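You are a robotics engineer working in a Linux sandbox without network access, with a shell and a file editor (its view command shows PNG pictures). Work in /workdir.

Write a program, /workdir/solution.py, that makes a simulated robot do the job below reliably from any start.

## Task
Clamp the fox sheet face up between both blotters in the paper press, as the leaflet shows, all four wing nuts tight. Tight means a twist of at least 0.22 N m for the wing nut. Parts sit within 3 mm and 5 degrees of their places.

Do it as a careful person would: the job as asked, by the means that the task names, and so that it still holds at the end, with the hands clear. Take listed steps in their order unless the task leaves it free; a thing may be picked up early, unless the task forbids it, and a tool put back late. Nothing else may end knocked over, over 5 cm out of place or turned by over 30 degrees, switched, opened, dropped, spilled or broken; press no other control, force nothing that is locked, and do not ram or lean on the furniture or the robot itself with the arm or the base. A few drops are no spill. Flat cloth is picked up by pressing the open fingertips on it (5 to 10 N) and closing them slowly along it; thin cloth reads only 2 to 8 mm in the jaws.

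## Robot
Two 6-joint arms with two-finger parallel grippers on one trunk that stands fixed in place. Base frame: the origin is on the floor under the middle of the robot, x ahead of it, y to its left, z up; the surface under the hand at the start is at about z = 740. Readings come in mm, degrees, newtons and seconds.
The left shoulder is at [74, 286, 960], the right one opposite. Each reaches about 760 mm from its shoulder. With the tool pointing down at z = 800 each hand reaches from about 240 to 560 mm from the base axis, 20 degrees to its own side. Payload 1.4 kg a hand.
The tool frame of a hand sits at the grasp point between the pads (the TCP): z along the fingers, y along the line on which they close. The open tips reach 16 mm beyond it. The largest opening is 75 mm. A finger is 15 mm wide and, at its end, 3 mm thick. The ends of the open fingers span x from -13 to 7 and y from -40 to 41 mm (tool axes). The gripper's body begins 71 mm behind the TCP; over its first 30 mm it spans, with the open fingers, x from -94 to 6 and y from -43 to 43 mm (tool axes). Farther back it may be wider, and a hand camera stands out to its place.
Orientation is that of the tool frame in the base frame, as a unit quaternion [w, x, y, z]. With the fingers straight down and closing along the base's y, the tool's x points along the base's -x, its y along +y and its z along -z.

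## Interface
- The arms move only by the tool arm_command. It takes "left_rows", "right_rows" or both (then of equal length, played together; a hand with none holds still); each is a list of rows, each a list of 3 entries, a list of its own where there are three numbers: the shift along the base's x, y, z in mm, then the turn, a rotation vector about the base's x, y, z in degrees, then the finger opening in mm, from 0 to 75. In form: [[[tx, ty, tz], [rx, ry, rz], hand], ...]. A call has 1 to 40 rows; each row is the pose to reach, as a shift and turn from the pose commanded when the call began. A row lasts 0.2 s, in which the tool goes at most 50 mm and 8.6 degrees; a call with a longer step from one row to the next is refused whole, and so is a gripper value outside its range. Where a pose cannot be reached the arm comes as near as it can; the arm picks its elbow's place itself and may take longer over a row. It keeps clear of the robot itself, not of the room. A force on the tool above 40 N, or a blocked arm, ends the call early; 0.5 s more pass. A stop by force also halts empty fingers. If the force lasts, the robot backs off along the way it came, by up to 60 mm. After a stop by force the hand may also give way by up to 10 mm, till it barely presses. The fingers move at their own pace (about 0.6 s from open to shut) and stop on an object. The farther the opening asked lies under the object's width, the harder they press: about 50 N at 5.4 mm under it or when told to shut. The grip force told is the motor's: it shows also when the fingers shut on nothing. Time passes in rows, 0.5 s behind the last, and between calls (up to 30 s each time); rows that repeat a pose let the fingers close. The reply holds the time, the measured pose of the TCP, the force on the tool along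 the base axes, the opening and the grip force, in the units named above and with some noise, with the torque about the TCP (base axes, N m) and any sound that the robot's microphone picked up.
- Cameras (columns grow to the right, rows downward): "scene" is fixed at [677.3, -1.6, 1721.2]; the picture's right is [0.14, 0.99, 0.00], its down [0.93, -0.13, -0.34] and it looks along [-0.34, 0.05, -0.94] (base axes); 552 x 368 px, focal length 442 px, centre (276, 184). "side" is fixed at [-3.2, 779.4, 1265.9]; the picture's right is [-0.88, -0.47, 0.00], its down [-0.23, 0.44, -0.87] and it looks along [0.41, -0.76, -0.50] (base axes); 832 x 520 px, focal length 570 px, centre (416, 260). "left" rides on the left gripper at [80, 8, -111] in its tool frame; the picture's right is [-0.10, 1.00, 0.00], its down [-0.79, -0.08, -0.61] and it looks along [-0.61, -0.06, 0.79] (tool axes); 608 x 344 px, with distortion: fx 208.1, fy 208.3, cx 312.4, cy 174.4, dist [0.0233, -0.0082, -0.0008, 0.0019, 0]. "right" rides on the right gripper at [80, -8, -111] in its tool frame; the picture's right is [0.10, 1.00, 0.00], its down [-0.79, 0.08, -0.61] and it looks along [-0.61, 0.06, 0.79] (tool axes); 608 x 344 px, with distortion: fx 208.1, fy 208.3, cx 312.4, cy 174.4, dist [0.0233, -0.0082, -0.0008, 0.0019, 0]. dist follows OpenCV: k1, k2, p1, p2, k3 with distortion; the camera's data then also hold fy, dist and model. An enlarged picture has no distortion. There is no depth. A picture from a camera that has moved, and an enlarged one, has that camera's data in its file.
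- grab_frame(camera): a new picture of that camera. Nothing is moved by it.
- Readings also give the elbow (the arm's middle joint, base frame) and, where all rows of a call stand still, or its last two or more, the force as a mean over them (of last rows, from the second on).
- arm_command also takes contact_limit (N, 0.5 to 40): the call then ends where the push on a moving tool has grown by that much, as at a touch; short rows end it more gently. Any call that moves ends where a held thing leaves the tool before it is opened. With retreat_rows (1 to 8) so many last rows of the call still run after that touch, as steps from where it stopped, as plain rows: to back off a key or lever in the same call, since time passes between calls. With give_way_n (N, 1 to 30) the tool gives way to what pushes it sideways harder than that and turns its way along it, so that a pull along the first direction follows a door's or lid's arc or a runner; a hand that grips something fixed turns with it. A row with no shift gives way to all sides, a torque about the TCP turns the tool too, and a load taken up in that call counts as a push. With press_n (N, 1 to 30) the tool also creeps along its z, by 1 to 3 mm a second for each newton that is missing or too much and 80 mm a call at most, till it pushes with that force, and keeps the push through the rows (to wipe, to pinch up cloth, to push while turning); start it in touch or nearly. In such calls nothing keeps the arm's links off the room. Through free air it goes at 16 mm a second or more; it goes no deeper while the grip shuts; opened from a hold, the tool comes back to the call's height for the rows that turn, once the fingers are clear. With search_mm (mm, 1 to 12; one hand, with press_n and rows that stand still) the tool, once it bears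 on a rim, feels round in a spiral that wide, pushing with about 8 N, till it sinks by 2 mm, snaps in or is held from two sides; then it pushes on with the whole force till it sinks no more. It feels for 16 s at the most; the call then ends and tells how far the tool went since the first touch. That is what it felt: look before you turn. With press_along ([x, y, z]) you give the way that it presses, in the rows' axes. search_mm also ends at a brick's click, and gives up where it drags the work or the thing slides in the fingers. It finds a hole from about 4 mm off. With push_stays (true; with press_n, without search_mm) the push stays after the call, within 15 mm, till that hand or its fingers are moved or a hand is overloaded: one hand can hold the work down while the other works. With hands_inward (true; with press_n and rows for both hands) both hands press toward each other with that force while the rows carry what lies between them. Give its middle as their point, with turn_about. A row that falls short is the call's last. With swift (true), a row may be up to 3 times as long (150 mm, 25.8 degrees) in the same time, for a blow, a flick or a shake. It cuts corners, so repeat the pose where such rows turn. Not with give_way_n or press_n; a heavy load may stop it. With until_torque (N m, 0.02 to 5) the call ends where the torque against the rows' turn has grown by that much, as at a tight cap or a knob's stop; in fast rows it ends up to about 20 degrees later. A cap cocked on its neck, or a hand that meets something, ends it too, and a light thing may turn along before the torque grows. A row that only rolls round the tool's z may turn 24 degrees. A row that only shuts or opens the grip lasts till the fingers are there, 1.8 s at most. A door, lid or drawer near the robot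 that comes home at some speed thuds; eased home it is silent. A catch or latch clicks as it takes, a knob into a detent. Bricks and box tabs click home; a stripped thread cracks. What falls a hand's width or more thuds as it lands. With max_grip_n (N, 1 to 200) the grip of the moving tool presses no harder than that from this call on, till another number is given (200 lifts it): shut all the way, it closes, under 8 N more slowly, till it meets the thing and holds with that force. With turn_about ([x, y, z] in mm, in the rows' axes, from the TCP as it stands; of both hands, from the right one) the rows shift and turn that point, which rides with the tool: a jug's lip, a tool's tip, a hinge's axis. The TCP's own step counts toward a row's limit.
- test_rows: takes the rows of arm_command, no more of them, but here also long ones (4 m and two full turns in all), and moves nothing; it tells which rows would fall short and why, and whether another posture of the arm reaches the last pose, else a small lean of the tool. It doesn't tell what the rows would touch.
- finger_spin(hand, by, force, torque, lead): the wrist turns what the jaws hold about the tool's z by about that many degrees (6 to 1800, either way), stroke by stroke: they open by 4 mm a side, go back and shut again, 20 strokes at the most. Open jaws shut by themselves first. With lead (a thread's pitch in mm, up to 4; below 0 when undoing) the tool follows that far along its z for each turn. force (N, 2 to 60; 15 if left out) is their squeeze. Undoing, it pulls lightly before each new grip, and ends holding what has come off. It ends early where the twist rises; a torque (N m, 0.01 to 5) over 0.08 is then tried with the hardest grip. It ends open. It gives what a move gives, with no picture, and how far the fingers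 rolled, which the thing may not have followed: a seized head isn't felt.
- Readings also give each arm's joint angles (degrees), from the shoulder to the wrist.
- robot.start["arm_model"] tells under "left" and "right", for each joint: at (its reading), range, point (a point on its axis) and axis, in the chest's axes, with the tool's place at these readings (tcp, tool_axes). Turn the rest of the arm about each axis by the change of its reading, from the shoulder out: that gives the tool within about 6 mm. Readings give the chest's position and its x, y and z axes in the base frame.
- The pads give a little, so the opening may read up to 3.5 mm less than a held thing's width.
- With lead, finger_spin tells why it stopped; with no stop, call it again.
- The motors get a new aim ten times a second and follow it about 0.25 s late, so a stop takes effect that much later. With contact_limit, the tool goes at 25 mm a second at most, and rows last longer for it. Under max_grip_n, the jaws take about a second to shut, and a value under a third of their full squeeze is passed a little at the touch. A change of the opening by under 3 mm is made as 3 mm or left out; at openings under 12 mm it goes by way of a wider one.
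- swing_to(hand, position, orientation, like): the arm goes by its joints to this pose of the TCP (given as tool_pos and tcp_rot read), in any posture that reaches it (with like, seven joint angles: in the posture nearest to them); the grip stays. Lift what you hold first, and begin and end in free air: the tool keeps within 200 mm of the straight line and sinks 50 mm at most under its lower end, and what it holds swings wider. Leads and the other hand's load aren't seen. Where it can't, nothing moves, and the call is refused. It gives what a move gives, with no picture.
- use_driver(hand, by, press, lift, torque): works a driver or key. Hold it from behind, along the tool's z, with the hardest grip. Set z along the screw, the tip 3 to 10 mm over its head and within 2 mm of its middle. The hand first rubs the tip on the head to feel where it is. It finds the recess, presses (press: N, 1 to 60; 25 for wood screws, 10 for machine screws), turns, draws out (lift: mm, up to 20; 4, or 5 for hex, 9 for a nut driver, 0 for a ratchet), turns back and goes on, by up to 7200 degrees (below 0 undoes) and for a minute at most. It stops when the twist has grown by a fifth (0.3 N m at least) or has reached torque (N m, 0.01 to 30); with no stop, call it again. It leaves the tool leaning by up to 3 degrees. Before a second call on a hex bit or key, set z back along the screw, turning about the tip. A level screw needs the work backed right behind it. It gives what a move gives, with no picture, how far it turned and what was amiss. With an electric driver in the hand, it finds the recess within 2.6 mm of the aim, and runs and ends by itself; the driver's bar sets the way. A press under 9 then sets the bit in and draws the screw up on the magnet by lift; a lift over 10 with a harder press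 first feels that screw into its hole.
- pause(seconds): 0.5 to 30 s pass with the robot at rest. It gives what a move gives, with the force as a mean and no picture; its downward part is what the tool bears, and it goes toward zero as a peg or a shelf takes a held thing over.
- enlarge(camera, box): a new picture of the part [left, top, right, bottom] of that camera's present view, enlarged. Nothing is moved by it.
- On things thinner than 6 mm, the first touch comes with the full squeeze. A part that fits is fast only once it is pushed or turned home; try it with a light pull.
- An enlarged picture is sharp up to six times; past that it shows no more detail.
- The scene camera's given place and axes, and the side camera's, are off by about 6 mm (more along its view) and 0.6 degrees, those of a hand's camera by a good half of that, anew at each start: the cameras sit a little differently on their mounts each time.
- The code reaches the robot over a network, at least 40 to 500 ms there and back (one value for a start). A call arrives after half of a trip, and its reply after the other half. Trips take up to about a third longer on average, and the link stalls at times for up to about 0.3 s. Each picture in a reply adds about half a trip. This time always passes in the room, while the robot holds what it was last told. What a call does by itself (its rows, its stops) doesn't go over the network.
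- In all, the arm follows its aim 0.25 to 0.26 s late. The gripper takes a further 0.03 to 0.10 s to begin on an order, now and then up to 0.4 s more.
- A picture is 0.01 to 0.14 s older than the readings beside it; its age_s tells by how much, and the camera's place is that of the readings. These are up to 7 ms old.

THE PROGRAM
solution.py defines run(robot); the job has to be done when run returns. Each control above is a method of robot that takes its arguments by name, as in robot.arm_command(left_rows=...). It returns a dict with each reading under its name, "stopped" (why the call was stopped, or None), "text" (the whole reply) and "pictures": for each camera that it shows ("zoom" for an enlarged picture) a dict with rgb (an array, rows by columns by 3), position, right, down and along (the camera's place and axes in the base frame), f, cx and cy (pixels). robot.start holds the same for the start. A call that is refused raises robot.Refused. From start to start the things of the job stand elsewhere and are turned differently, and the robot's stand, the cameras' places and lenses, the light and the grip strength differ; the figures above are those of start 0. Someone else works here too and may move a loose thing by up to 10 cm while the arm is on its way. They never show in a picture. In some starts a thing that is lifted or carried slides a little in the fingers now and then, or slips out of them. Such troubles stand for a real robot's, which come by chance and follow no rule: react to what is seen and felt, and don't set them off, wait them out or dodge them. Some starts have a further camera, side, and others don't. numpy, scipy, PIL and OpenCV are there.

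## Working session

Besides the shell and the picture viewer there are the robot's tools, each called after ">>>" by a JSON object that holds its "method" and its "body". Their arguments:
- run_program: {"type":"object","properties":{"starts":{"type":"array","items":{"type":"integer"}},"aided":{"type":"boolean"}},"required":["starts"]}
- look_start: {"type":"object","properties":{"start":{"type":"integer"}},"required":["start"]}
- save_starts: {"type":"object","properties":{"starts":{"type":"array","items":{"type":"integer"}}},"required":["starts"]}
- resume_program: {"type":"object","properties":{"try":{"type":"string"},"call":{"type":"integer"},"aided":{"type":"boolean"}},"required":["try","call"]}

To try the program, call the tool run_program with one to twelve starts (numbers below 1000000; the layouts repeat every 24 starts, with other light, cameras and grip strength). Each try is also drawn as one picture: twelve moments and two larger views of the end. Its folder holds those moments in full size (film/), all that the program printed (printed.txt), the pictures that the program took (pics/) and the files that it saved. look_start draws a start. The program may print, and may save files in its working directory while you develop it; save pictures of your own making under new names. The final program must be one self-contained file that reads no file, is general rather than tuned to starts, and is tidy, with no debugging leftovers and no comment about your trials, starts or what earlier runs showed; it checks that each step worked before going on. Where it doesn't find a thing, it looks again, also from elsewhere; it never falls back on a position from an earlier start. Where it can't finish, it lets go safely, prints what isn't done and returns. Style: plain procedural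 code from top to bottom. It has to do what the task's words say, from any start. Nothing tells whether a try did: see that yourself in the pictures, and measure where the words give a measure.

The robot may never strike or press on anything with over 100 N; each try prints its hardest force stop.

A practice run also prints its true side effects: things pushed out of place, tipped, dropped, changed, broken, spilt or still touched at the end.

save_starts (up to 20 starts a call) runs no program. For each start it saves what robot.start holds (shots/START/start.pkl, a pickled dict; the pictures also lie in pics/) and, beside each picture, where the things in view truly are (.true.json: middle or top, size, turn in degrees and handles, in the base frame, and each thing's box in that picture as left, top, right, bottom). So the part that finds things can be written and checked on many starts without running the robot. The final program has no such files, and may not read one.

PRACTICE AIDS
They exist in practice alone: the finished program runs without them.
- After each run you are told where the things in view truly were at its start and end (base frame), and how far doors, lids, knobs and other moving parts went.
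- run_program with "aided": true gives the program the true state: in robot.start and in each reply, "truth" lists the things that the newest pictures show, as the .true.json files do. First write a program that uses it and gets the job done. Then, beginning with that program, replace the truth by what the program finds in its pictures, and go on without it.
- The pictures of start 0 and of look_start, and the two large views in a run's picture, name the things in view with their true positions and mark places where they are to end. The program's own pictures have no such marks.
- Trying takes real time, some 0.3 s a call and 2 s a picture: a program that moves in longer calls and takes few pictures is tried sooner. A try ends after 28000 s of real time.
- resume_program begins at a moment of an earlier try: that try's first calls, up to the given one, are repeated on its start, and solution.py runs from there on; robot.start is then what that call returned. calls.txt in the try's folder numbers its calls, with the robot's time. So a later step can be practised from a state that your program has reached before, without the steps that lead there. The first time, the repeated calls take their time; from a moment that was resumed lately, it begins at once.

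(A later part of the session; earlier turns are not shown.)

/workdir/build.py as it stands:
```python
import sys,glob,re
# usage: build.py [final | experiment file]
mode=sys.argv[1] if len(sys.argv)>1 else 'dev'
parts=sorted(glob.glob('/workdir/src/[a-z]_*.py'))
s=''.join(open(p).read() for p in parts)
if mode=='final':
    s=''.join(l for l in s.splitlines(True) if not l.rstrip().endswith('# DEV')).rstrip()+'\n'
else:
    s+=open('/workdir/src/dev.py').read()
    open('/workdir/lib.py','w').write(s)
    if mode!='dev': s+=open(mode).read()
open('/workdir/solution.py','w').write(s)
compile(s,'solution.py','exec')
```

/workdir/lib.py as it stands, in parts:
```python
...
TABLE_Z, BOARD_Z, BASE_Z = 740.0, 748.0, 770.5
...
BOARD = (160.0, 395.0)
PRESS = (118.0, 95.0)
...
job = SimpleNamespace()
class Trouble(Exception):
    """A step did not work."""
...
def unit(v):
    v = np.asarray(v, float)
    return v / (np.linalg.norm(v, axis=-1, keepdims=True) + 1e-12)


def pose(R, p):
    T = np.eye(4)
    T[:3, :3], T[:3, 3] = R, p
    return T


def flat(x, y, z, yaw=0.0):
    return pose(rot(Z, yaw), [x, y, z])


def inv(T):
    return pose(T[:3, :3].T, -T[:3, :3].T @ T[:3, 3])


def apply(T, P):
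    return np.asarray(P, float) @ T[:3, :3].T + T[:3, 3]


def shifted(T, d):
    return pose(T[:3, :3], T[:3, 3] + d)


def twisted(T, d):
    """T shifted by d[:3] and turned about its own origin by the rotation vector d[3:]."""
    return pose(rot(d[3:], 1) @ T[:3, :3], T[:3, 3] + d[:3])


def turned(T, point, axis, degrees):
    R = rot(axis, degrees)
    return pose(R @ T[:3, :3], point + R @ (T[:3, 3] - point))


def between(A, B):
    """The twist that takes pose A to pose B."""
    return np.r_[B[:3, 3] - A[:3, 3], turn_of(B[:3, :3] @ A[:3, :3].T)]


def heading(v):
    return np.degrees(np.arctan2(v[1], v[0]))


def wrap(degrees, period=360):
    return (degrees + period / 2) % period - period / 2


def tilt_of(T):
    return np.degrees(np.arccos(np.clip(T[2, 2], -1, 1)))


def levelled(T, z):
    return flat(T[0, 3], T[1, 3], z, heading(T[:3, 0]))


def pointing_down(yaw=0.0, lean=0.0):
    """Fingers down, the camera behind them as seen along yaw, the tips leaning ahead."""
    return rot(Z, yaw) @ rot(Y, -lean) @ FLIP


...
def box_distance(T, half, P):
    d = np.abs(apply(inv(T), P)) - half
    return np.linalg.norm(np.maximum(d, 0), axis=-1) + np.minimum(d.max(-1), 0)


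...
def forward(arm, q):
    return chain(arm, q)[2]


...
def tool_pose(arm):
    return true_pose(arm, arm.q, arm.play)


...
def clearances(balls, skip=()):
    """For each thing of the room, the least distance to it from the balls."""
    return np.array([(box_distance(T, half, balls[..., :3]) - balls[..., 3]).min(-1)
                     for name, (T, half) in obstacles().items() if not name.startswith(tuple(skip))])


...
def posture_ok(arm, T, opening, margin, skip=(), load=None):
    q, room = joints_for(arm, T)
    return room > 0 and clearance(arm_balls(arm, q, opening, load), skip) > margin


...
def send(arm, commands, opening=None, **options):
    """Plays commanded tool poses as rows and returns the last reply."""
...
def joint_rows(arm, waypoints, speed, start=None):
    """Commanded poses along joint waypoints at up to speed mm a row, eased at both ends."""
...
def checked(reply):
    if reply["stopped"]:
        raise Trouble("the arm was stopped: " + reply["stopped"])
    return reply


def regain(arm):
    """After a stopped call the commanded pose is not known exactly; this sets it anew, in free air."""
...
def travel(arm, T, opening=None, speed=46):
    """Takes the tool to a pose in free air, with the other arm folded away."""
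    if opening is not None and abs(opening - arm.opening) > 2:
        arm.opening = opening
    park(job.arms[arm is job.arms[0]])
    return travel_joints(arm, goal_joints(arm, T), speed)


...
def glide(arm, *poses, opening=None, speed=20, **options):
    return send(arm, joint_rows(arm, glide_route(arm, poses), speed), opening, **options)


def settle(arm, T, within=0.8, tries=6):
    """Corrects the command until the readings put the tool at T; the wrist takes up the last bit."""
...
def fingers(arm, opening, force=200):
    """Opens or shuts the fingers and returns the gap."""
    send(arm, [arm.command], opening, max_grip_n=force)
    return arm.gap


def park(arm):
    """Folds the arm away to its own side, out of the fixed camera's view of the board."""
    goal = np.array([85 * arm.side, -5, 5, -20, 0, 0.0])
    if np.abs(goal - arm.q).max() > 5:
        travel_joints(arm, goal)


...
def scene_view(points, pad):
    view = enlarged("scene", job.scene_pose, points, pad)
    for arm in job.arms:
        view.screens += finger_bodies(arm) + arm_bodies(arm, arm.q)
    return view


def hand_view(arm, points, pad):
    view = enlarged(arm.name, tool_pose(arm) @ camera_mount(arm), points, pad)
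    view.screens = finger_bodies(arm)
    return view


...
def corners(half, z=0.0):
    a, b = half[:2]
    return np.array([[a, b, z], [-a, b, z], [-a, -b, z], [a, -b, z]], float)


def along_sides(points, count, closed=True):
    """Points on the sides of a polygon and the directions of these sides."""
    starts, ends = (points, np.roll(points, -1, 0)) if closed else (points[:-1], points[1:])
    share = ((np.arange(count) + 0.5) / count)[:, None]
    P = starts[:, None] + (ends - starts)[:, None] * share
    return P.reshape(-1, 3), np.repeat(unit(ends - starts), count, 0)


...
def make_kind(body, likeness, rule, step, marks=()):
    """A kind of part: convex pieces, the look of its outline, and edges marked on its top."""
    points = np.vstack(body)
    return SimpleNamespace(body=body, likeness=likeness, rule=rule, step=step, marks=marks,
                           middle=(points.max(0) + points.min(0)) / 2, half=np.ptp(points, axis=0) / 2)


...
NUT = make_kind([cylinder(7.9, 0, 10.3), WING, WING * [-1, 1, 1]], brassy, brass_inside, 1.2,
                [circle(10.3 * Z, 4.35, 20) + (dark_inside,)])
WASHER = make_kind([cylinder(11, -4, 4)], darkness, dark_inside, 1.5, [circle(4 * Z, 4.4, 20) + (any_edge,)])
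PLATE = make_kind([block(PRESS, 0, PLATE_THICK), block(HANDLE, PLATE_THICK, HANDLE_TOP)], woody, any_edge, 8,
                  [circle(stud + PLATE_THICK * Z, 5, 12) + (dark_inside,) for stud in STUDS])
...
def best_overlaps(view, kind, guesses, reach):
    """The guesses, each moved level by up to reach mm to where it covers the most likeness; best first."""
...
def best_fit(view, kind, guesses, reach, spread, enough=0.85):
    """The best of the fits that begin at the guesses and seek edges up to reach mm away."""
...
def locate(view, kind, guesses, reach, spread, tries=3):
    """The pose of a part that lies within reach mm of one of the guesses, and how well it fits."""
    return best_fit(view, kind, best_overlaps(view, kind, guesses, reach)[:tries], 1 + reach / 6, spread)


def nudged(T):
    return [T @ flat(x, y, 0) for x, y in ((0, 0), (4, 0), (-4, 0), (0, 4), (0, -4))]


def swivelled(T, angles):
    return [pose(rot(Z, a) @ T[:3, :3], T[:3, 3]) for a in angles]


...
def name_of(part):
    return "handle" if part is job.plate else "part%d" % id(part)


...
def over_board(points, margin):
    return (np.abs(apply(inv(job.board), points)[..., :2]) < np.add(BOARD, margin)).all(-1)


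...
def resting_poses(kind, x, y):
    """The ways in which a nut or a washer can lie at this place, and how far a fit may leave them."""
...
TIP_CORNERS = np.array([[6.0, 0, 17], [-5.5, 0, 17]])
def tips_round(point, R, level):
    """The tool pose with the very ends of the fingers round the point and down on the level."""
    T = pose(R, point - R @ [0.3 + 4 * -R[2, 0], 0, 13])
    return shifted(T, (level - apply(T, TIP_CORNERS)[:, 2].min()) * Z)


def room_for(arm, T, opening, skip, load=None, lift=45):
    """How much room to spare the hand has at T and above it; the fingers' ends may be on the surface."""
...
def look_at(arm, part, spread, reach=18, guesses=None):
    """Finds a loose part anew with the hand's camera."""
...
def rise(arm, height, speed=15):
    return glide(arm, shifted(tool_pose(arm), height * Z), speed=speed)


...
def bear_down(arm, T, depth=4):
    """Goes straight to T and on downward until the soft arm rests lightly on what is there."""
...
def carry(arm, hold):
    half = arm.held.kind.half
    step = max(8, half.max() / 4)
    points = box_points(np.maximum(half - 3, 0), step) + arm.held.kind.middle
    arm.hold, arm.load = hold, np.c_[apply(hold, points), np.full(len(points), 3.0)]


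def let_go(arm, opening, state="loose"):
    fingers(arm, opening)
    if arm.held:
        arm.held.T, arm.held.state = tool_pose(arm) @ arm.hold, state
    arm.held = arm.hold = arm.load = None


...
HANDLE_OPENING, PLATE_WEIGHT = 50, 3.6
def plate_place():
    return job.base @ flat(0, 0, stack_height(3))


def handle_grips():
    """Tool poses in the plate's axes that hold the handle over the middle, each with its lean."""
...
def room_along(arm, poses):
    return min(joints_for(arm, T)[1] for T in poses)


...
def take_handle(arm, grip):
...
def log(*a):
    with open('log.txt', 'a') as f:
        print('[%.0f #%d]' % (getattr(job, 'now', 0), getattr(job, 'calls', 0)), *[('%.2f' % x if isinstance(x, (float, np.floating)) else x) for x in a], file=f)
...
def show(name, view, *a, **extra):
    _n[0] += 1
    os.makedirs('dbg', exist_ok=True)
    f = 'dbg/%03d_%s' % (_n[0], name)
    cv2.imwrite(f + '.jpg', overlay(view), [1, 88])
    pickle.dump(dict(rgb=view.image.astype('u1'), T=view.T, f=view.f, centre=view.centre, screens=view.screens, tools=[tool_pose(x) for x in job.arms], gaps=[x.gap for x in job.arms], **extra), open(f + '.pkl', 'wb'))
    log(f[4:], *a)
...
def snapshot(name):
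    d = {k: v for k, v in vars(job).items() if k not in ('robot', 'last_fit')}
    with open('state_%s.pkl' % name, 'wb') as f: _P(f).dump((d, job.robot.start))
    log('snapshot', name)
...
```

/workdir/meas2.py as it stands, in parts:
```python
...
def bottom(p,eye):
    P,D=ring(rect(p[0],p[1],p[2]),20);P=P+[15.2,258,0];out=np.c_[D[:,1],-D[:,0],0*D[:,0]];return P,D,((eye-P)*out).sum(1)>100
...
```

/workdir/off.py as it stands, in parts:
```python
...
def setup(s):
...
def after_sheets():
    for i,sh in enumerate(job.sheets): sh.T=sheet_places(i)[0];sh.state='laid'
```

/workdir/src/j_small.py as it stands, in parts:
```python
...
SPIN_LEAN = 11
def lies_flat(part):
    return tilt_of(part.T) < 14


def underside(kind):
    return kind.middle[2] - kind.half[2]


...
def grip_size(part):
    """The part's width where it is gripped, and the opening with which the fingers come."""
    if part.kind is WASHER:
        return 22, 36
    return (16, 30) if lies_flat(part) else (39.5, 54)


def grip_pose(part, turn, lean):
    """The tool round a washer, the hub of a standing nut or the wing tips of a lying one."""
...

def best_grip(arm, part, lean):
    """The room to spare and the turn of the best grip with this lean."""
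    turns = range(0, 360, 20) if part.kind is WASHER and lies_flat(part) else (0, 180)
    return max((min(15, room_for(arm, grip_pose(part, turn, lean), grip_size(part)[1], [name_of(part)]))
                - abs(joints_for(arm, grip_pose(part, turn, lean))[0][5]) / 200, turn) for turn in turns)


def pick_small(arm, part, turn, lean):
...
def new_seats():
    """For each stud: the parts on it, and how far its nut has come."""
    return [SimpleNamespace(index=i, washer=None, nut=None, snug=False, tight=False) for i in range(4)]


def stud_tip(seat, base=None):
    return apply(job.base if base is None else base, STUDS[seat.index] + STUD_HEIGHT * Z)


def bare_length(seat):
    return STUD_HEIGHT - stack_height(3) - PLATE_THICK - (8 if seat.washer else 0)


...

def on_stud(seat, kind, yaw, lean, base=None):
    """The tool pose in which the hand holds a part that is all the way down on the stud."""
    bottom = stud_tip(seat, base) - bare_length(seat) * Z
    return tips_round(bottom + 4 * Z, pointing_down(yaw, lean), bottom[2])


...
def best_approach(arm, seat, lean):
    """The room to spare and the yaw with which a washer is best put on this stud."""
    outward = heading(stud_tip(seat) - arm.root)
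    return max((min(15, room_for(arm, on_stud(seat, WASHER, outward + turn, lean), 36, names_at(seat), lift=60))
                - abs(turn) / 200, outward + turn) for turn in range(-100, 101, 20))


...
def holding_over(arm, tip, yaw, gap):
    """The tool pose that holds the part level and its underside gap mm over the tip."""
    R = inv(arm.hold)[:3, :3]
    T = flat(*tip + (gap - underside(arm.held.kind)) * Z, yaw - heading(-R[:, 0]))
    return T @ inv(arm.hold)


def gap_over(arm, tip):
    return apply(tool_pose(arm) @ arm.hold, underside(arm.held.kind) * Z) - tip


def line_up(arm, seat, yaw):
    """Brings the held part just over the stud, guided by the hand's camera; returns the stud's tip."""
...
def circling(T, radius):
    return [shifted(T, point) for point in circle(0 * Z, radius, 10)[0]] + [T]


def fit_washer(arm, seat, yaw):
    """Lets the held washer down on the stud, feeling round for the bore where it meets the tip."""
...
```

View /workdir/pics/m.png

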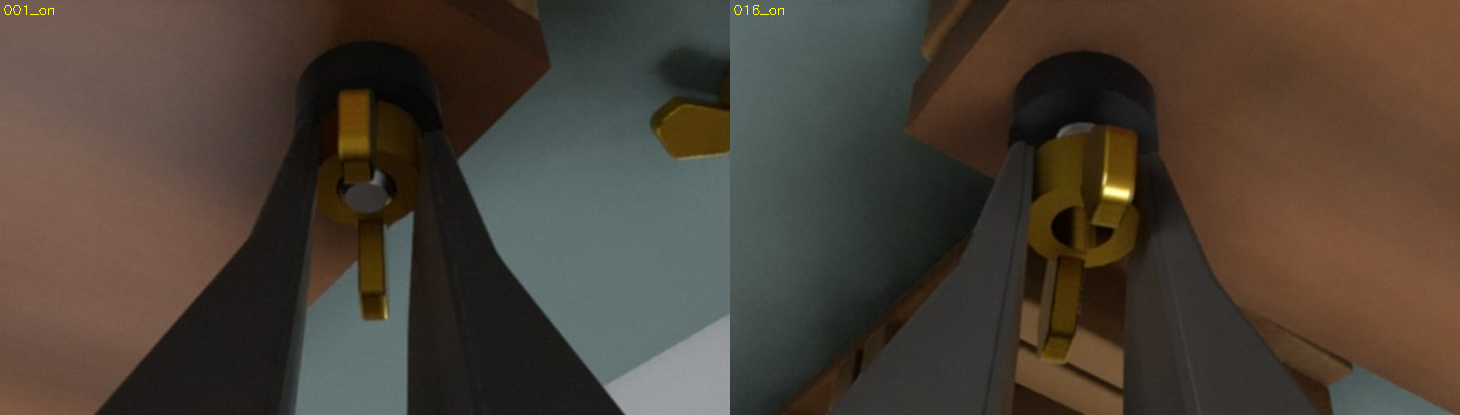

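```bash
cd /workdir && python3 - <<'E'
s=open('src/j_small.py').read()
s=s.replace('''    return [SimpleNamespace(index=i, washer=None, nut=None, snug=False, tight=False) for i in range(4)]''','''    return [SimpleNamespace(index=i, washer=None, nut=None, down=False, tight=False) for i in (0, 2, 1, 3)]''')
s=s.replace('''"""For each stud: the parts on it, and how far its nut has come."""''','''"""For each stud, in crosswise order: the parts on it, and how far its nut has come."""''')
s=s.replace('def on_stud(seat, kind, yaw, lean, base=None):','def on_stud(seat, yaw, lean, base=None):').replace('on_stud(seat, WASHER, outward + turn, lean)','on_stud(seat, outward + turn, lean)')
open('src/j_small.py','w').write(s)
E
cat > src/k_nuts.py <<'E'
# ---------------------------------------------------------------- wing nuts

PITCH, NUT_OPENING = 1.25, 56
# The nuts are first left this far over their washers, so that none of them tips the plate.
SLACK = 0.9
TIGHT_TORQUE = 0.36


def spin_room(arm, seat, base=None):
    """The room to spare that the arm has for half-turn strokes at this stud."""
    outward, room = heading(stud_tip(seat, base) - arm.root), 99
    for turn in (0, 90, -90, 45, -45):
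        T = on_stud(seat, outward + turn, SPIN_LEAN, base)
        room = min(room, room_for(arm, T, NUT_OPENING, ["stud", "part", "base", "plate", "handle"], lift=40))
        if room < 0:
            break
    return room


def spinners(seat):
    """The arms that can turn a nut on this stud, the one with the most room first."""
    rated = [(spin_room(arm, seat), arm) for arm in job.arms]
    return [arm for room, arm in sorted(rated, key=lambda r: -r[0]) if room > 0]


def round_hub(bottom, yaw):
    """The tool pose with the fingers round the hub of a nut whose underside is at this point."""
    return tips_round(bottom + 5 * Z, pointing_down(yaw, SPIN_LEAN), bottom[2] + 1.5)


def swing(arm, T, axis, degrees, speed=25, **options):
    """Takes the tool from T round the upright line through the point axis."""
    poses = [turned(T, axis, Z, a) for a in np.linspace(0, degrees, int(abs(degrees) / 12) + 2)[1:]]
    return glide(arm, *poses, speed=speed, **options)


def see_nut(arm, seat, foot, gaps, yaws, reach):
    """Measures a nut on its stud: the middle of the washer's top, the gap between them and the wings' heading."""
    view = hand_view(arm, [foot - 8 * Z, foot + 30 * Z], 22 + reach)
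    near = [flat(*foot + gap * Z, yaw) for gap in gaps for yaw in yaws]
    nut, found = locate(view, NUT, near, reach, [reach, reach, 0.02, 0.02, 0.02, 8])
    own = SimpleNamespace(**{**vars(view), "screens": view.screens + [apply(nut, piece) for piece in NUT.body]})
    under = flat(*nut[:2, 3], foot[2] - 4)
    away = unit((foot - view.T[:3, 3]) * [1, 1, 0])
    rim = make_kind(WASHER.body, darkness, dark_inside, 1)
    washer, washer_fit = best_fit(own, rim, [shifted(under, d * away) for d in (0, 3, -3, 6, -6)], 3,
                                  [5, 5, 0.02, 0.02, 0.02, 0.02], 0.7)
    show("washer", own, washer[:3, 3] - foot, washer_fit)  # DEV
    foot, sight = apply(washer, 4 * Z), nut[:3, 3] - view.T[:3, 3]
    gap = nut[2, 3] - foot[2] + sight[2] * ((foot - nut[:3, 3]) @ away) / (sight @ away)
    nut, found = best_fit(view, NUT, [pose(nut[:3, :3], foot + gap * Z)], 1.5, [0.1, 0.1, 3, 0.02, 0.02, 5])
    show("nut", view, nut[2, 3] - foot[2], heading(nut[:3, 0]), found)  # DEV
    if found < 0.45 or washer_fit < 0.35 or not -2.5 < nut[2, 3] - foot[2] < 11:
        raise Trouble("a nut does not stand on its stud as it should")
    seat.nut.T = flat(*stud_tip(seat) + (nut[2, 3] - foot[2] - bare_length(seat)) * Z, heading(nut[:3, 0]))
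    return foot, nut[2, 3] - foot[2], heading(nut[:3, 0])


def start_nut(arm, seat):
    """Sets the held nut on the stud, gives it half a turn and tries with a light pull that the thread has taken."""
    yaw = heading(stud_tip(seat) - arm.root) + 90
    tip = line_up(arm, seat, yaw)
    pressed = holding_over(arm, tip, yaw, -9)
    checked(glide(arm, pressed, speed=3))
    for radius in (1.5, 2.8, 4):
        log("nut on", gap_over(arm, tip), arm.force)  # DEV
        if gap_over(arm, tip)[2] < -3:
            break
        checked(glide(arm, *circling(pressed, radius), speed=1.5))
    checked(swing(arm, pressed, tip, -180, 18))
    low = gap_over(arm, tip)[2]
    checked(glide(arm, holding_over(arm, tip, yaw - 180, 6), speed=4))
    log("pull", low, gap_over(arm, tip), arm.force)  # DEV
    if gap_over(arm, tip)[2] > low + 4:
        raise Trouble("a nut does not take the thread")
    checked(send(arm, [forward(arm, arm.q)]))
    seat.nut = arm.held
    let_go(arm, NUT_OPENING, "on")


def wings_at(arm, foot, wings, ahead):
    """The yaw that lines the fingers up with the wings and leaves the most of the wrist's travel for a stroke."""
    first = heading(foot - arm.root) + ahead
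    return first + wrap(wings - first, 180)


def come_to_nut(arm, seat):
    """Brings the open fingers round a nut on its stud; returns the washer's top, the nut's gap and the yaw."""
    foot = stud_tip(seat) - bare_length(seat) * Z
    gap, wings = seat.nut.T[2, 3] - foot[2], heading(seat.nut.T[:3, 0])
    yaw = wings_at(arm, foot, wings, 20)
    if np.linalg.norm(tool_pose(arm)[:3, 3] - foot) > 50:
        travel(arm, shifted(round_hub(foot + gap * Z, yaw), 30 * Z), NUT_OPENING)
    foot, gap, wings = see_nut(arm, seat, foot, [gap], wings + np.arange(0, 180, 15), 10)
    return foot, gap, wings


def take_hub(arm, bottom, yaw):
    """Turns the open fingers round the stud to the yaw and shuts them on the nut's hub."""
    T = round_hub(bottom, yaw)
    here = tool_pose(arm)
    start = heading(bottom - arm.root) + wrap(heading(-here[:3, 0]) - heading(bottom - arm.root))
    height = max(0, here[2, 3] - T[2, 3])
    if abs(yaw - start) > 3:
        checked(swing(arm, shifted(round_hub(bottom, start), (height if height > 8 else 0) * Z), bottom, yaw - start))
    if height > 8:
        checked(glide(arm, T, speed=10))
    settle(arm, T, 1.3, 3)
    gap = fingers(arm, 0)
    log("hub", between(T, tool_pose(arm))[:3], gap)  # DEV
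    if not 12 < gap < 17.5:
        raise Trouble("the fingers did not close on a nut's hub")
    return T


def turn_nut(arm, bottom, yaw, degrees, torque, speed):
    """One stroke; tells how far the hand turned and whether the twist stopped it. The fingers end open."""
    T = take_hub(arm, bottom, yaw)
    reply = swing(arm, T, bottom, -degrees, speed, until_torque=torque)
    done = wrap(yaw - heading(-tool_pose(arm)[:3, 0]) - 90) + 90
    log("stroke", degrees, done, arm.torque[2], arm.gap, reply["stopped"])  # DEV
    fingers(arm, NUT_OPENING)
    regain(arm)
    return done, bool(reply["stopped"])


def run_down(arm, seat):
    """Turns a started nut down in half turns until it is close over its washer."""
    for _ in range(4):
        foot, gap, wings = come_to_nut(arm, seat)
        degrees = (gap - SLACK) / PITCH * 360
        if degrees < 70:
            seat.down = True
            break
        degrees = min(degrees, 1080)
        while degrees > 30:
            yaw = wings_at(arm, foot, wings, 20)
            stroke = min(degrees, 180, yaw - heading(foot - arm.root) + 108)
            done, stopped = turn_nut(arm, foot + gap * Z, yaw, stroke, 0.2, 25)
            gap, wings, degrees = gap - done * PITCH / 360, yaw - done + 1, 0 if stopped else degrees - stroke
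        seat.nut.T = flat(*seat.nut.T[:2, 3], foot[2] + gap, wings)
    checked(rise(arm, 35))
    if not seat.down:
        raise Trouble("a nut does not run down")


E
cat > src/l_moving.py <<'E'
# ---------------------------------------------------------------- moving things to where the arms can work

def press_parts():
    return [part for part in job.sheets + [job.plate] + job.washers + job.nuts if part.state in ("laid", "on")]


def press_is_at(base):
    for part in press_parts():
        part.T = base @ inv(job.base) @ part.T
    job.base = base


def see_press(reach):
    """Measures with the fixed camera where the closed press stands."""
    view = scene_view(apply(job.plate.T, corners(PRESS)), reach + 15)
    guesses = nudged(best_overlaps(view, PLATE, swivelled(job.plate.T, (0, -4, 4)), reach)[0])
    T, found = best_fit(view, PLATE, guesses, 5, [30, 30, 0.02, 0.02, 0.02, 5], 0.8)
    show("press", view, between(job.plate.T, T), found)  # DEV
    if found < 0.45:
        raise Trouble("the press is not where it was")
    press_is_at(levelled(levelled(T, job.plate.T[2, 3]) @ inv(job.plate.T) @ job.base, BASE_Z))


def off_path(target, points):
    """How far the points lie from the ground that the press sweeps on its way to the target."""
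    way = between(job.base, target)
    return np.min([box_distance(twisted(job.base, share * way), (*PRESS, 200), points)
                   for share in np.linspace(0, 1, 12)], axis=0)


def working_place():
    """The nearest place for the press where a hand can turn each of the four nuts."""
    if all(spinners(seat) for seat in job.seats):
        return job.base
    rack = apply(job.rack, along_sides(corners((50, 70)), 6)[0])
    shifts = sorted(itertools.product(range(-200, 41, 8), range(-96, 361, 12), [0]), key=np.linalg.norm)
    for inset, spare in ((66, 7), (50, 4)):
        for shift in shifts:
            base = shifted(job.base, shift)
            seats = sorted(job.seats, key=lambda seat: -stud_tip(seat, base)[0])
            if (over_board(base[:3, 3], -inset)
                    and all(any(spin_room(arm, seat, base) > spare for arm in job.arms) for seat in seats)
                    and off_path(base, rack).min() > min(10, off_path(job.base, rack).min() - 1)):
                return base
    raise Trouble("there is no place where the hands reach all four studs")


def plan_drag(target):
    """The arm and the grip on the handle with which the press can be drawn to the target."""
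    options, skip = [], ["handle", "plate", "stud", "base"] + [name_of(part) for part in press_parts()]
    for arm, (grip, lean) in itertools.product(job.arms, handle_grips()):
        ends = [job.plate.T @ grip, target @ inv(job.base) @ job.plate.T @ grip]
        room = room_along(arm, ends + [shifted(T, 45 * Z) for T in ends])
        if (room > 1 and posture_ok(arm, ends[0], HANDLE_OPENING, 1, skip[:2])
                and posture_ok(arm, ends[1], HANDLE_OPENING, 5, skip)):
            options.append((min(room, 24) - abs(lean) / 4, arm, grip))
    if not options:
        raise Trouble("no hand can draw the press to where it is wanted")
    return max(options, key=lambda o: o[0])[1:]


def drag_press(target):
    """Slides the press by its handle; the pull that this takes is learnt from how far the hand falls short."""
    arm, grip = plan_drag(target)
    log("DRAG", arm.name, grip[:3, 2], between(job.base, target))  # DEV
    way, plate = between(job.base, target), job.plate.T
    take_handle(arm, grip)
    start, length = tool_pose(arm), np.linalg.norm(way[:2])
    ahead, pull, come = unit(way[:3]), 2.0, 0.0
    for _ in range(int(length / 25) + 10):
        aim = min(come + 30, length)
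        arm.burden = -pull * ahead
        checked(glide(arm, twisted(start, way * aim / length), speed=6))
        come = between(start, tool_pose(arm))[:3] @ ahead
        log("drag", aim, come, pull, between(twisted(start, way * come / length), tool_pose(arm)), arm.force)  # DEV
        if come > length - 1.5:
            break
        pull = np.clip(pull + min(0.1 * (aim - come) + 0.15, 1.5), 0, 16)
    arm.burden = 0 * Z
    checked(send(arm, joint_rows(arm, [arm.q], 8)))
    moved = between(start, tool_pose(arm)) * [1, 1, 0, 0, 0, 1]
    let_go(arm, HANDLE_OPENING, "laid")
    job.plate.T = plate
    press_is_at(twisted(job.base, moved))
    checked(rise(arm, 45))
    park(arm)
    see_press(20)


def setting_down(kind, hold, R, spot):
    """The tool pose, turned as R, in which the held part or the fingers just touch the spot."""
    T = pose(R, spot - R @ apply(hold, kind.middle))
    lowest = np.vstack([apply(T @ hold, np.vstack(kind.body)), apply(T, TIP_CORNERS)])[:, 2].min()
    return shifted(T, (spot[2] - lowest) * Z)


def righting_lean(hold):
    """The lean in which the hand holds the part most nearly upright, and the tilt that is left."""
    tilt, lean = min((tilt_of(pose(pointing_down(0, lean), 0 * Z) @ hold), lean) for lean in range(-28, 45, 3))
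    return lean, tilt


def free_spots(part, near, target):
    """Places on the board with room for the fingers and off the press's way, nearest to the point first."""
    grid = itertools.product(np.arange(30 - BOARD[0], 120, 20), np.arange(30 - BOARD[1], BOARD[1] - 29, 20), [0])
    spots = apply(job.board, list(grid))
    room = clearances(np.c_[spots + 8 * Z, np.zeros(len(spots))][:, None], ["table", "board", name_of(part)]).min(0)
    spots = spots[(room > 42) & (off_path(target, spots) > 52)]
    return spots[np.argsort(np.linalg.norm(spots - near, axis=1))]


def plan_setting_down(arm, part, hold, takers, target):
    """The tool pose that sets a held part upright on a free spot where one of the takers can grip it."""
    lean = righting_lean(hold)[0]
    near = np.mean([hand.root * [1, 1, 0] + [330, 0, BOARD_Z] for hand in [arm] + takers[:1]], axis=0)
    for spot in free_spots(part, near, target)[:60]:
        outward = heading(spot - arm.root)
        for turn in (0, 30, -30, 60, -60, 90, -90):
            T = setting_down(part.kind, hold, pointing_down(outward + turn, lean), spot)
            stood = SimpleNamespace(kind=part.kind, T=levelled(T @ hold, spot[2] - underside(part.kind)))
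            if room_for(arm, T, grip_size(part)[1], [name_of(part)]) > 3 and (
                    not takers or any(best_grip(taker, stood, SPIN_LEAN, part)[0] > 4 for taker in takers)):
                return T
    return None


def set_down(arm, T):
    part = arm.held
    travel(arm, shifted(T, 35 * Z))
    settle(arm, shifted(T, 35 * Z), 3, 2)
    bear_down(arm, T, 2)
    let_go(arm, min(75, arm.gap + 16))
    checked(rise(arm, 40))
    guesses, spread = resting_poses(part.kind, *part.T[:2, 3])
    part.T = levelled(part.T, BOARD_Z - underside(part.kind))
    look_at(arm, part, spread, 14, guesses)


def move_small(part, takers, target):
    """Sets a washer or a nut upright on a free spot, off the press's way and within a taker's reach."""
    options = []
    for arm, lean in itertools.product(job.arms, range(-28, 45, 6)):
        turns = [best_grip(arm, part, lean)[1]] if lies_flat(part) else (0, 180)
        for turn in turns:
            T = grip_pose(part, turn, lean)
            room, hold = room_for(arm, T, grip_size(part)[1], [name_of(part)]), inv(T) @ part.T
            later, tilt = righting_lean(hold)
            if room > 0 and tilt < 36:
                options.append((min(room, 8) - tilt / 2 - (abs(lean - 8) + abs(later - 8)) / 12 + 2 * (arm in takers),
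                                arm, turn, lean, hold))
    options.sort(key=lambda o: -o[0])
    for wanted in (takers, []) if not lies_flat(part) else (takers,):
        for _, arm, turn, lean, hold in options[:6]:
            T = plan_setting_down(arm, part, hold, wanted, target)
            if T is not None:
                log("MOVE", arm.name, part.T[:3, 3], tilt_of(part.T), turn, lean, righting_lean(hold), T[:3, 3])  # DEV
                pick_small(arm, part, turn, lean)
                return set_down(arm, setting_down(part.kind, arm.hold, T[:3, :3], apply(T @ hold, part.kind.middle)
                                                  * [1, 1, 0] + BOARD_Z * Z))
    raise Trouble("no hand can move a loose part to a better place")


E
cat > src/m_steps.py <<'E'
# ---------------------------------------------------------------- the steps of the job

def loose(parts):
    return [part for part in parts if part.state == "loose"]


def in_the_way(target):
    """The loose parts that the press would meet on its way to the target."""
    if np.linalg.norm(between(job.base, target)) < 1:
        return []
    return [part for part in loose(job.washers + job.nuts) if off_path(target, part.T[:3, 3]) < 16 + part.kind.half[0]]


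def plan_washer(target):
    """The best way to bring a flat washer straight to a bare stud, or None; those in the press's way go first."""
    options, first = [], [name_of(part) for part in in_the_way(target)]
    for arm, lean in itertools.product(job.arms, (SPIN_LEAN, 0, 22)):
        takes = [best_grip(arm, part, lean) + (part,) for part in loose(job.washers) if lies_flat(part)]
        puts = [best_approach(arm, seat, lean) + (seat,) for seat in job.seats if not seat.washer]
        for (take_room, turn, part), (put_room, yaw, seat) in itertools.product(takes, puts):
            if take_room > 0 and put_room > 4:
                rating = min(take_room, put_room, 8) - abs(lean - SPIN_LEAN) / 6 + 20 * (name_of(part) in first)
                options.append((rating, arm, part, turn, lean, seat, yaw))
    return max(options, key=lambda o: o[0])[1:] if options else None


def bring_press(target):
    for part in in_the_way(target):
        move_small(part, [], target)
    drag_press(target)


def put_washers():
    for _ in range(14):
        bare = [seat for seat in job.seats if not seat.washer]
        if not bare:
            return
        target = working_place()
        option = plan_washer(target)
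        takers = [arm for arm in job.arms if any(best_approach(arm, seat, SPIN_LEAN)[0] > 4 for seat in bare)]
        if option:
            arm, part, turn, lean, seat, yaw = option
            log("WASHER", arm.name, part.T[:3, 3], turn, lean, seat.index, yaw)  # DEV
            pick_small(arm, part, turn, lean)
            fit_washer(arm, seat, yaw)
        elif takers and (target is job.base or in_the_way(target) or not all(map(lies_flat, loose(job.washers)))):
            first = [name_of(part) for part in in_the_way(target)]
            move_small(min(loose(job.washers), key=lambda w: (name_of(w) not in first, lies_flat(w))), takers, target)
        else:
            bring_press(target)
    raise Trouble("the washers are not all on")


def plan_nut():
    """The best way to bring a standing nut straight to a stud that has none, or None."""
    options = []
    for seat in job.seats:
        for arm in [] if seat.nut else spinners(seat):
            for part in filter(lies_flat, loose(job.nuts)):
                room, turn = best_grip(arm, part, SPIN_LEAN)
                if room > 0:
                    options.append((min(room, 6) + min(spin_room(arm, seat), 10) / 2 - part.T[1, 3] / 1000, arm, part, turn, seat))
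    return max(options, key=lambda o: o[0])[1:] if options else None


def put_nuts():
    for _ in range(20):
        target = working_place()
        started = [seat for seat in job.seats if seat.nut and not seat.down]
        bare = [seat for seat in job.seats if not seat.nut]
        if target is not job.base:
            bring_press(target)
        elif started:
            arms = spinners(started[0])
            run_down(min(arms, key=lambda arm: np.linalg.norm(tool_pose(arm)[:3, 3] - stud_tip(started[0]))), started[0])
            snapshot("down%d" % sum(seat.down for seat in job.seats))  # DEV
        elif not bare:
            return
        elif plan_nut():
            arm, part, turn, seat = plan_nut()
            log("NUT", arm.name, part.T[:3, 3], turn, seat.index)  # DEV
            pick_small(arm, part, turn, SPIN_LEAN)
            start_nut(arm, seat)
        else:
            move_small(max(loose(job.nuts), key=lambda nut: nut.T[1, 3]), spinners(bare[0]), job.base)
    raise Trouble("the nuts are not all on")


E
python3 - <<'E'
s=open('/workdir/src/j_small.py').read()
s=s.replace('''def best_grip(arm, part, lean):
    """The room to spare and the turn of the best grip with this lean."""
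    turns = range(0, 360, 20) if part.kind is WASHER and lies_flat(part) else (0, 180)
    return max((min(15, room_for(arm, grip_pose(part, turn, lean), grip_size(part)[1], [name_of(part)]))
''','''def best_grip(arm, part, lean, original=None):
    """The room to spare and the turn of the best grip with this lean; a part may be a stand-in for its original."""
    turns = range(0, 360, 20) if part.kind is WASHER and lies_flat(part) else (0, 180)
    return max((min(15, room_for(arm, grip_pose(part, turn, lean), grip_size(part)[1], [name_of(original or part)]))
''')
open('/workdir/src/j_small.py','w').write(s)
E
python3 build.py
cat > t9.py <<'E'
# dry run of the planners on all layouts
from off import *
import time,sys
def sim(s):
    setup(s);after_sheets();job.seats=new_seats();job.home=job.base
    job.plate.T=plate_place();job.plate.state='laid'
    ev=[]
    lib.log=lambda *a:None;lib.snapshot=lambda *a:None
    def pick(arm,part,turn,lean):
        T=grip_pose(part,turn,lean);arm.held=part;part.state='held';carry(arm,inv(T)@part.T);ev.append(arm.name[0].upper()+('w' if part.kind is WASHER else 'n')+('' if lean==11 else str(lean)))
    def fw(arm,seat,yaw):
        w=arm.held;w.T=flat(*stud_tip(seat)-(bare_length(seat)-4)*Z);w.state='on';seat.washer=w;arm.held=arm.load=None;ev[-1]+='>%d'%seat.index
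    def sn(arm,seat):
        n=arm.held;n.T=flat(*stud_tip(seat)-9*Z);n.state='on';seat.nut=n;seat.down=True;arm.held=arm.load=None;ev[-1]+='>%d'%seat.index
    def sd(arm,T):
        p=arm.held;t=tilt_of(T@arm.hold);p.T=levelled(T@arm.hold,BOARD_Z-underside(p.kind));p.state='loose';arm.held=arm.load=None;ev[-1]+='~t%.0f'%t
    def dp(t):
        arm,g=plan_drag(t);ev.append('DRAG%s(%.0f,%.0f)'%(arm.name[0],*between(job.base,t)[:2]));press_is_at(t)
    lib.pick_small,lib.fit_washer,lib.start_nut,lib.set_down,lib.drag_press=pick,fw,sn,sd,dp
    t0=time.time()
    try:
        put_washers();put_nuts()
        if job.base is not job.home: dp(job.home)
    except Trouble as e: ev.append('TROUBLE '+str(e))
    print(s,' '.join(ev),'%.0fs'%(time.time()-t0),flush=True)
for s in map(int,sys.argv[1:]): sim(s)
E
(python3 t9.py 0 1 2 3 4 5 6 7 8 9 10 11 > /tmp/a.txt 2>&1 &  python3 t9.py 12 13 14 15 16 17 18 19 20 21 22 23 > /tmp/b.txt 2>&1; wait); cat /tmp/a.txt /tmp/b.txt
```

```text
0 Lw>2 Lw0>1 Rn44~t18 DRAGl(-112,-12) Lw>0 Lw22>3 Rn>2 Rn>1 Ln>0 Rn2~t0 Rn>3 DRAGl(112,12) 6s
1 Lw>2 Lw>1 Lw22>0 DRAGl(-64,24) Lw2~t1 Lw>3 Ln>0 Ln>2 Rn-16~t30 Ln>1 Ln44~t18 Ln>3 DRAGl(64,-24) 5s
2 Lw>2 Lw>1 Lw22>0 DRAGl(-64,24) Lw>3 Ln>0 Rn44~t18 Ln>2 Ln44~t18 Ln>1 Rn8~t0 Ln>3 DRAGl(64,-24) 5s
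3 Lw>2 Lw>1 Lw14~t1 DRAGl(-112,84) Lw>0 Lw22>3 Ln>0 Ln44~t18 Ln>2 TROUBLE no hand can move a loose part to a better place 4s
4 Lw>2 Lw>1 Lw14~t1 Lw44~t0 DRAGl(-80,36) Lw>0 Lw>3 Rn>2 Ln>0 Ln>1 Rn8~t0 Ln>3 DRAGl(80,-36) 5s
5 Lw>2 Lw>1 DRAGl(-112,72) Lw>0 Lw-4~t1 Lw>3 Ln>0 Ln>2 Ln20~t0 Ln>1 Rn8~t0 Ln>3 DRAGl(112,-72) 5s
6 Lw>1 Lw22>2 DRAGr(-96,0) Lw>0 TROUBLE no hand can move a loose part to a better place 23s
7 Lw>2 Lw>1 Lw26~t1 DRAGl(-96,48) Lw>0 Lw-16~t0 Lw>3 Rn>2 Ln>0 TROUBLE no hand can move a loose part to a better place 5s
8 Lw>2 Lw>1 DRAGl(-112,36) Lw>0 Lw>3 Ln44~t18 Ln>0 Ln44~t18 Ln>2 Ln20~t0 Ln>1 Rn8~t0 Ln>3 DRAGl(112,-36) 5s
9 Lw>2 Lw>1 DRAGl(-96,48) Lw>0 Lw8~t0 Lw>3 Rn>2 Ln>0 Rn8~t0 Ln>1 Rn8~t0 Ln>3 DRAGl(96,-48) 6s
10 Lw22>2 Lw>1 DRAGl(-112,36) Lw8~t0 Lw>0 Lw8~t1 Lw>3 Ln>0 TROUBLE no hand can move a loose part to a better place 4s
11 Lw>2 Lw>1 Lw14~t0 Lw20~t1 DRAGl(-48,0) Lw>0 Lw8~t0 Rw>3 Rn>2 Rn>1 Rn>3 Rn-16~t30 Ln>0 DRAGl(48,0) 5s
12 Lw>0 Lw>2 Lw>1 Lw22>3 DRAGl(-24,0) Ln>0 Ln>2 Ln>1 Rn44~t18 Ln>3 DRAGl(24,0) 5s
13 Lw>2 Lw0>1 Lw22>0 DRAGl(-64,12) Lw-16~t1 Lw>3 Rn>2 Rn44~t18 Ln>0 Ln38~t24 Ln>1 Rn8~t0 Ln>3 DRAGl(64,-12) 7s
14 Lw>1 Lw22>2 DRAGl(-96,0) Lw>0 TROUBLE no hand can move a loose part to a better place 23s
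15 Lw>2 Lw>1 Rn8~t0 DRAGl(-96,-48) Lw>0 Lw26~t0 Rw>3 Rn>2 Rn>1 Rn>3 Rn-16~t30 Ln>0 DRAGl(96,48) 23s
16 Lw>2 Lw>1 DRAGl(-64,-12) Lw8~t0 Lw>0 Lw-22~t1 Rw>3 Rn>2 Rn>1 Ln>0 Rn>3 DRAGl(64,12) 9s
17 Lw>2 Lw>1 DRAGl(-96,48) Lw>0 Lw>3 Rn>2 Ln>0 TROUBLE no hand can move a loose part to a better place 5s
18 Lw>2 Lw>1 Lw22>0 Lw14~t1 DRAGl(-80,36) Lw>3 Rn>2 Ln>0 Ln44~t18 Ln>1 Rn8~t0 Ln>3 DRAGl(80,-36) 5s
19 Lw>2 Lw>1 Lw22>0 DRAGl(-64,-12) Rw-28~t1 Rw>3 Rn>2 Rn>1 Ln>0 TROUBLE no hand can move a loose part to a better place 5s
20 Lw>2 Lw>1 Lw22>0 Rn8~t0 DRAGl(-56,-24) Lw20~t1 Rw22>3 Rn>2 Rn>1 Rn-16~t30 Ln>0 Rn-16~t30 Rn>3 DRAGl(56,24) 4s
21 Lw>1 Lw22>2 DRAGl(-112,180) Lw-16~t0 Lw>0 Lw2~t2 Lw>3 Ln20~t0 Ln>0 Rn44~t18 Ln>2 Rn8~t0 Ln>1 Rn8~t0 Ln>3 DRAGl(112,-180) 5s
22 Lw>2 Lw>1 Lw22>0 Lw14~t1 Lw>3 Ln>2 Rn>3 Ln32~t30 Ln>1 Rn-16~t30 Ln>0 3s
23 Lw>0 Lw>3 DRAGl(-80,36) Lw22>2 Lw22>1 Ln>0 Ln>3 Rn8~t0 Ln>1 Ln44~t18 Ln>2 DRAGl(80,-36) 5s
```

```bash
cd /workdir && python3 - <<'E'
s=open('src/l_moving.py').read()
a=s.index('def working_place');b=s.index('def plan_drag')
s=s[:a]+'''def within_one_reach(base, spare):
    seats = sorted(job.seats, key=lambda seat: -stud_tip(seat, base)[0])
    return any(all(spin_room(arm, seat, base) > spare for seat in seats) for arm in job.arms)


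def working_place():
    """The nearest place for the press where one hand can turn all four nuts."""
    if within_one_reach(job.base, 0):
        return job.base
    rack = apply(job.rack, along_sides(corners((50, 70)), 6)[0])
    shifts = sorted(itertools.product(range(-200, 41, 8), range(-96, 361, 12), [0]), key=lambda d: np.hypot(1.4 * d[0], d[1]))
    for inset, spare in ((68, 8), (50, 5)):
        for base in (shifted(job.base, shift) for shift in shifts):
            if (over_board(base[:3, 3], -inset) and within_one_reach(base, spare)
                    and off_path(base, rack).min() > min(10, off_path(job.base, rack).min() - 1)):
                return base
    raise Trouble("there is no place where a hand reaches all four studs")


'''+s[b:]
a=s.index('def plan_setting_down');
s=s[:a]+'''def ways_to_take(part, righting, original=None):
    """Arm, turn, lean and the lean for setting down, for all grips on a part; the best first."""
    options = []
    for arm, lean in itertools.product(job.arms, range(-25, 45, 6)):
        for turn in [best_grip(arm, part, lean)[1]] if lies_flat(part) else (0, 180):
            T = grip_pose(part, turn, lean)
            later, tilt = righting_lean(inv(T) @ part.T) if righting else (lean, 0)
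            room = room_for(arm, T, grip_size(part)[1], [name_of(original or part)]) if tilt < 35 else 0
            if room > 0:
                options.append((min(room, 8) - tilt / 2 - (abs(lean - 8) + abs(later - 8)) / 12, arm, turn, lean, later))
    return [option[1:] for option in sorted(options, key=lambda o: -o[0])]


def plan_setting_down(arm, part, hold, lean, takers, target):
    """The tool pose that sets the part on a free spot: upright for one of the takers, else ready for righting."""
    near = np.mean([hand.root * [1, 1, 0] + [330, 0, BOARD_Z] for hand in [arm] + takers[:1]], axis=0)
    for spot in free_spots(part, near, target)[:40]:
        for turn in (0, 30, -30, 60, -60, 90, -90):
            T = setting_down(part.kind, hold, pointing_down(heading(spot - arm.root) + turn, lean), spot)
            if room_for(arm, T, grip_size(part)[1], [name_of(part)]) < 3:
                continue
            laid = SimpleNamespace(kind=part.kind, T=T @ hold)
            if tilt_of(laid.T) > 40:
                if ways_to_take(laid, True, part):
                    return T
                continue
            laid.T = levelled(laid.T, spot[2] - underside(part.kind))
            if not takers or any(best_grip(taker, laid, SPIN_LEAN, part)[0] > 4 for taker in takers):
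                return T
    return None


def set_down(arm, T):
    part = arm.held
    travel(arm, shifted(T, 35 * Z))
    settle(arm, shifted(T, 35 * Z), 3, 2)
    bear_down(arm, T, 2)
    let_go(arm, min(75, arm.gap + 16))
    checked(rise(arm, 40))
    middle = apply(part.T, part.kind.middle)
    guesses, spread = resting_poses(part.kind, *middle[:2])
    part.T = guesses[0]
    look_at(arm, part, spread, 14, guesses)


def move_small(parts, takers, target):
    """Brings one of the washers or nuts to a free spot off the press's way, if it can be upright and to a taker."""
    for righting, wanted in ((True, takers), (True, []), (False, [])):
        for part in parts:
            if lies_flat(part) and wanted is not takers:
                continue
            for arm, turn, lean, later in ways_to_take(part, righting)[:12]:
                hold = inv(grip_pose(part, turn, lean)) @ part.T
                T = plan_setting_down(arm, part, hold, later, wanted, target)
                if T is not None:
                    log("MOVE", arm.name, part.T[:3, 3], tilt_of(part.T), turn, lean, later, T[:3, 3])  # DEV
                    pick_small(arm, part, turn, lean)
                    return set_down(arm, T)
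    raise Trouble("no hand can move a loose part to a better place")


'''
open('src/l_moving.py','w').write(s)
s=open('src/m_steps.py').read()
s=s.replace('''        move_small(part, [], target)''','''        move_small([part], [], target)''')
s=s.replace('''            first = [name_of(part) for part in in_the_way(target)]
            move_small(min(loose(job.washers), key=lambda w: (name_of(w) not in first, lies_flat(w))), takers, target)''','''            first = [name_of(part) for part in in_the_way(target)]
            move_small(sorted(loose(job.washers), key=lambda w: (name_of(w) not in first, lies_flat(w))), takers, target)''')
s=s.replace('move_small(max(loose(job.nuts), key=lambda nut: nut.T[1, 3]), spinners(bare[0]), job.base)','move_small(sorted(loose(job.nuts), key=lambda nut: -nut.T[1, 3]), spinners(bare[0]), job.base)')
open('src/m_steps.py','w').write(s)
E
python3 build.py; (python3 t9.py 0 1 2 3 4 5 6 7 8 9 10 11 > /tmp/a.txt 2>&1 &  python3 t9.py 12 13 14 15 16 17 18 19 20 21 22 23 > /tmp/b.txt 2>&1; wait); cat /tmp/a.txt /tmp/b.txt
```

```text
0 Lw>2 Lw>1 Rw5~t0 Ln41~t21 DRAGl(-96,108) Lw>0 Rw5~t0 Lw>3 Rn>2 Ln>0 Ln>1 Rn5~t0 Ln>3 DRAGl(96,-108) 7s
1 Lw>2 Lw>1 Lw22>0 DRAGl(-64,36) Lw-1~t1 Lw>3 Ln>0 Ln>2 Rn-25~t21 Ln>1 Ln41~t21 Ln>3 DRAGl(64,-36) 5s
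2 Lw>2 Lw>1 Lw22>0 DRAGl(-64,36) Lw>3 Ln>0 Rn41~t21 Ln>2 Ln41~t21 Ln>1 Rn5~t0 Ln>3 DRAGl(64,-36) 5s
3 Lw>2 Lw>1 Lw23~t1 DRAGl(-104,120) Lw>0 Lw22>3 Ln>0 Ln41~t21 Ln>2 Rn-13~t33 Ln>1 Rn5~t0 Ln>3 DRAGl(104,-120) 5s
4 Lw>2 Lw>1 Lw23~t1 Lw41~t0 DRAGl(-72,60) Lw>0 Lw>3 Ln>0 Ln>2 Rn5~t0 Ln>1 Rn5~t0 Ln>3 DRAGl(72,-60) 6s
5 Lw>2 Lw>1 DRAGl(-112,84) Lw>0 Lw-1~t1 Lw>3 Ln>0 Ln>2 Rn5~t0 Ln>1 Rn5~t0 Ln>3 DRAGl(112,-84) 5s
6 Lw>1 Lw22>2 DRAGl(-104,144) Lw>0 Lw>3 Rn>2 Rn41~t21 Ln>0 Rn5~t0 Ln>1 Rn5~t0 Ln>3 DRAGl(104,-144) 7s
7 Lw>2 Lw>1 Lw23~t1 DRAGl(-80,84) Lw>0 Lw-19~t0 Lw>3 Rn>2 Ln>0 Ln35~t90 Ln>1 Rn-25~t21 Ln>3 DRAGl(80,-84) 6s
8 Lw>2 Lw>1 DRAGl(-104,72) Lw>0 Lw>3 Ln41~t21 Ln>0 Ln41~t21 Ln>2 Rn5~t0 Ln>1 Rn5~t0 Ln>3 DRAGl(104,-72) 5s
9 Lw>2 Lw>1 DRAGl(-88,72) Lw>0 Lw~t0 Lw>3 Rn>2 Ln>0 Rn5~t0 Ln>1 Rn5~t0 Ln>3 DRAGl(88,-72) 7s
10 Lw22>2 Lw>1 Lw~t0 DRAGl(-104,72) Lw>0 Lw~t1 Lw>3 Ln>0 Rn5~t0 Ln>2 Rn5~t0 Ln>1 Ln5~t90 Ln>3 DRAGl(104,-72) 6s
11 Lw>2 Lw>1 Lw23~t0 Lw~t1 DRAGl(-80,96) Lw>0 Lw>3 Rn>2 Rn5~t0 Ln>0 Rn5~t0 Ln>1 Rn-13~t33 Ln>3 DRAGl(80,-96) 9s
12 Lw>0 Lw>2 Lw>1 Lw22>3 DRAGl(-24,12) Ln>0 Ln>2 Ln>1 Rn41~t21 Ln>3 DRAGl(24,-12) 4s
13 Lw>2 Lw0>1 Lw22>0 DRAGl(-48,48) Lw-25~t1 Lw>3 Rn>2 Rn41~t21 Ln>0 Ln41~t21 Ln>1 Rn5~t0 Ln>3 DRAGl(48,-48) 6s
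14 Lw>1 Lw22>2 Lw5~t0 DRAGl(-104,144) Lw>0 Lw>3 Rn>2 Rn5~t0 Ln>0 Rn41~t21 Ln>1 Rn5~t0 Ln>3 DRAGl(104,-144) 8s
15 Lw>2 Lw>1 DRAGl(-88,120) Lw>0 Lw>3 Rn>2 Ln>0 Rn5~t0 Ln>1 Rn-13~t33 Ln>3 DRAGl(88,-120) 7s
16 Lw>2 Lw>1 Lw~t0 DRAGl(-56,84) Lw>0 Lw-25~t1 Lw>3 Rn>2 Ln>0 Rn5~t0 Ln>1 Rn5~t0 Ln>3 DRAGl(56,-84) 6s
17 Lw>2 Lw>1 DRAGl(-88,72) Lw>0 Lw>3 Rn>2 Ln>0 Ln41~t21 Ln>1 Rn-13~t33 Ln>3 DRAGl(88,-72) 6s
18 Lw>2 Lw>1 Lw22>0 Lw23~t1 DRAGl(-72,60) Lw>3 Ln>0 Ln41~t21 Ln>2 Rn5~t0 Ln>1 Rn5~t0 Ln>3 DRAGl(72,-60) 6s
19 Lw>2 Lw>1 Lw22>0 Rw-19~t1 DRAGl(-56,84) Rw5~t0 Lw>3 Rn>2 Ln>0 Rn5~t0 Ln>1 Rn~t90 Rn5~t0 Ln>3 DRAGl(56,-84) 8s
20 Lw>2 Lw>1 Lw22>0 DRAGl(-80,96) Lw29~t1 Lw>3 Rn>2 Ln>0 Rn-13~t33 Ln>1 Rn-13~t33 Ln>3 DRAGl(80,-96) 8s
21 Lw>1 Lw22>2 DRAGl(-104,228) Lw-25~t0 Lw>0 Lw-1~t1 Lw>3 Rn5~t0 Ln>0 Rn41~t21 Ln>2 Rn5~t0 Ln>1 Rn5~t0 Ln>3 DRAGl(104,-228) 6s
22 Lw>2 Lw>1 Lw22>0 Lw23~t1 Lw>3 Ln>2 Rn>3 Ln29~t33 Ln>1 Rn-19~t27 Ln>0 4s
23 Lw>0 Lw>3 DRAGl(-80,36) Lw22>2 Lw22>1 Ln>0 Ln>3 Rn5~t0 Ln>1 Ln41~t21 Ln>2 DRAGl(80,-36) 5s
```

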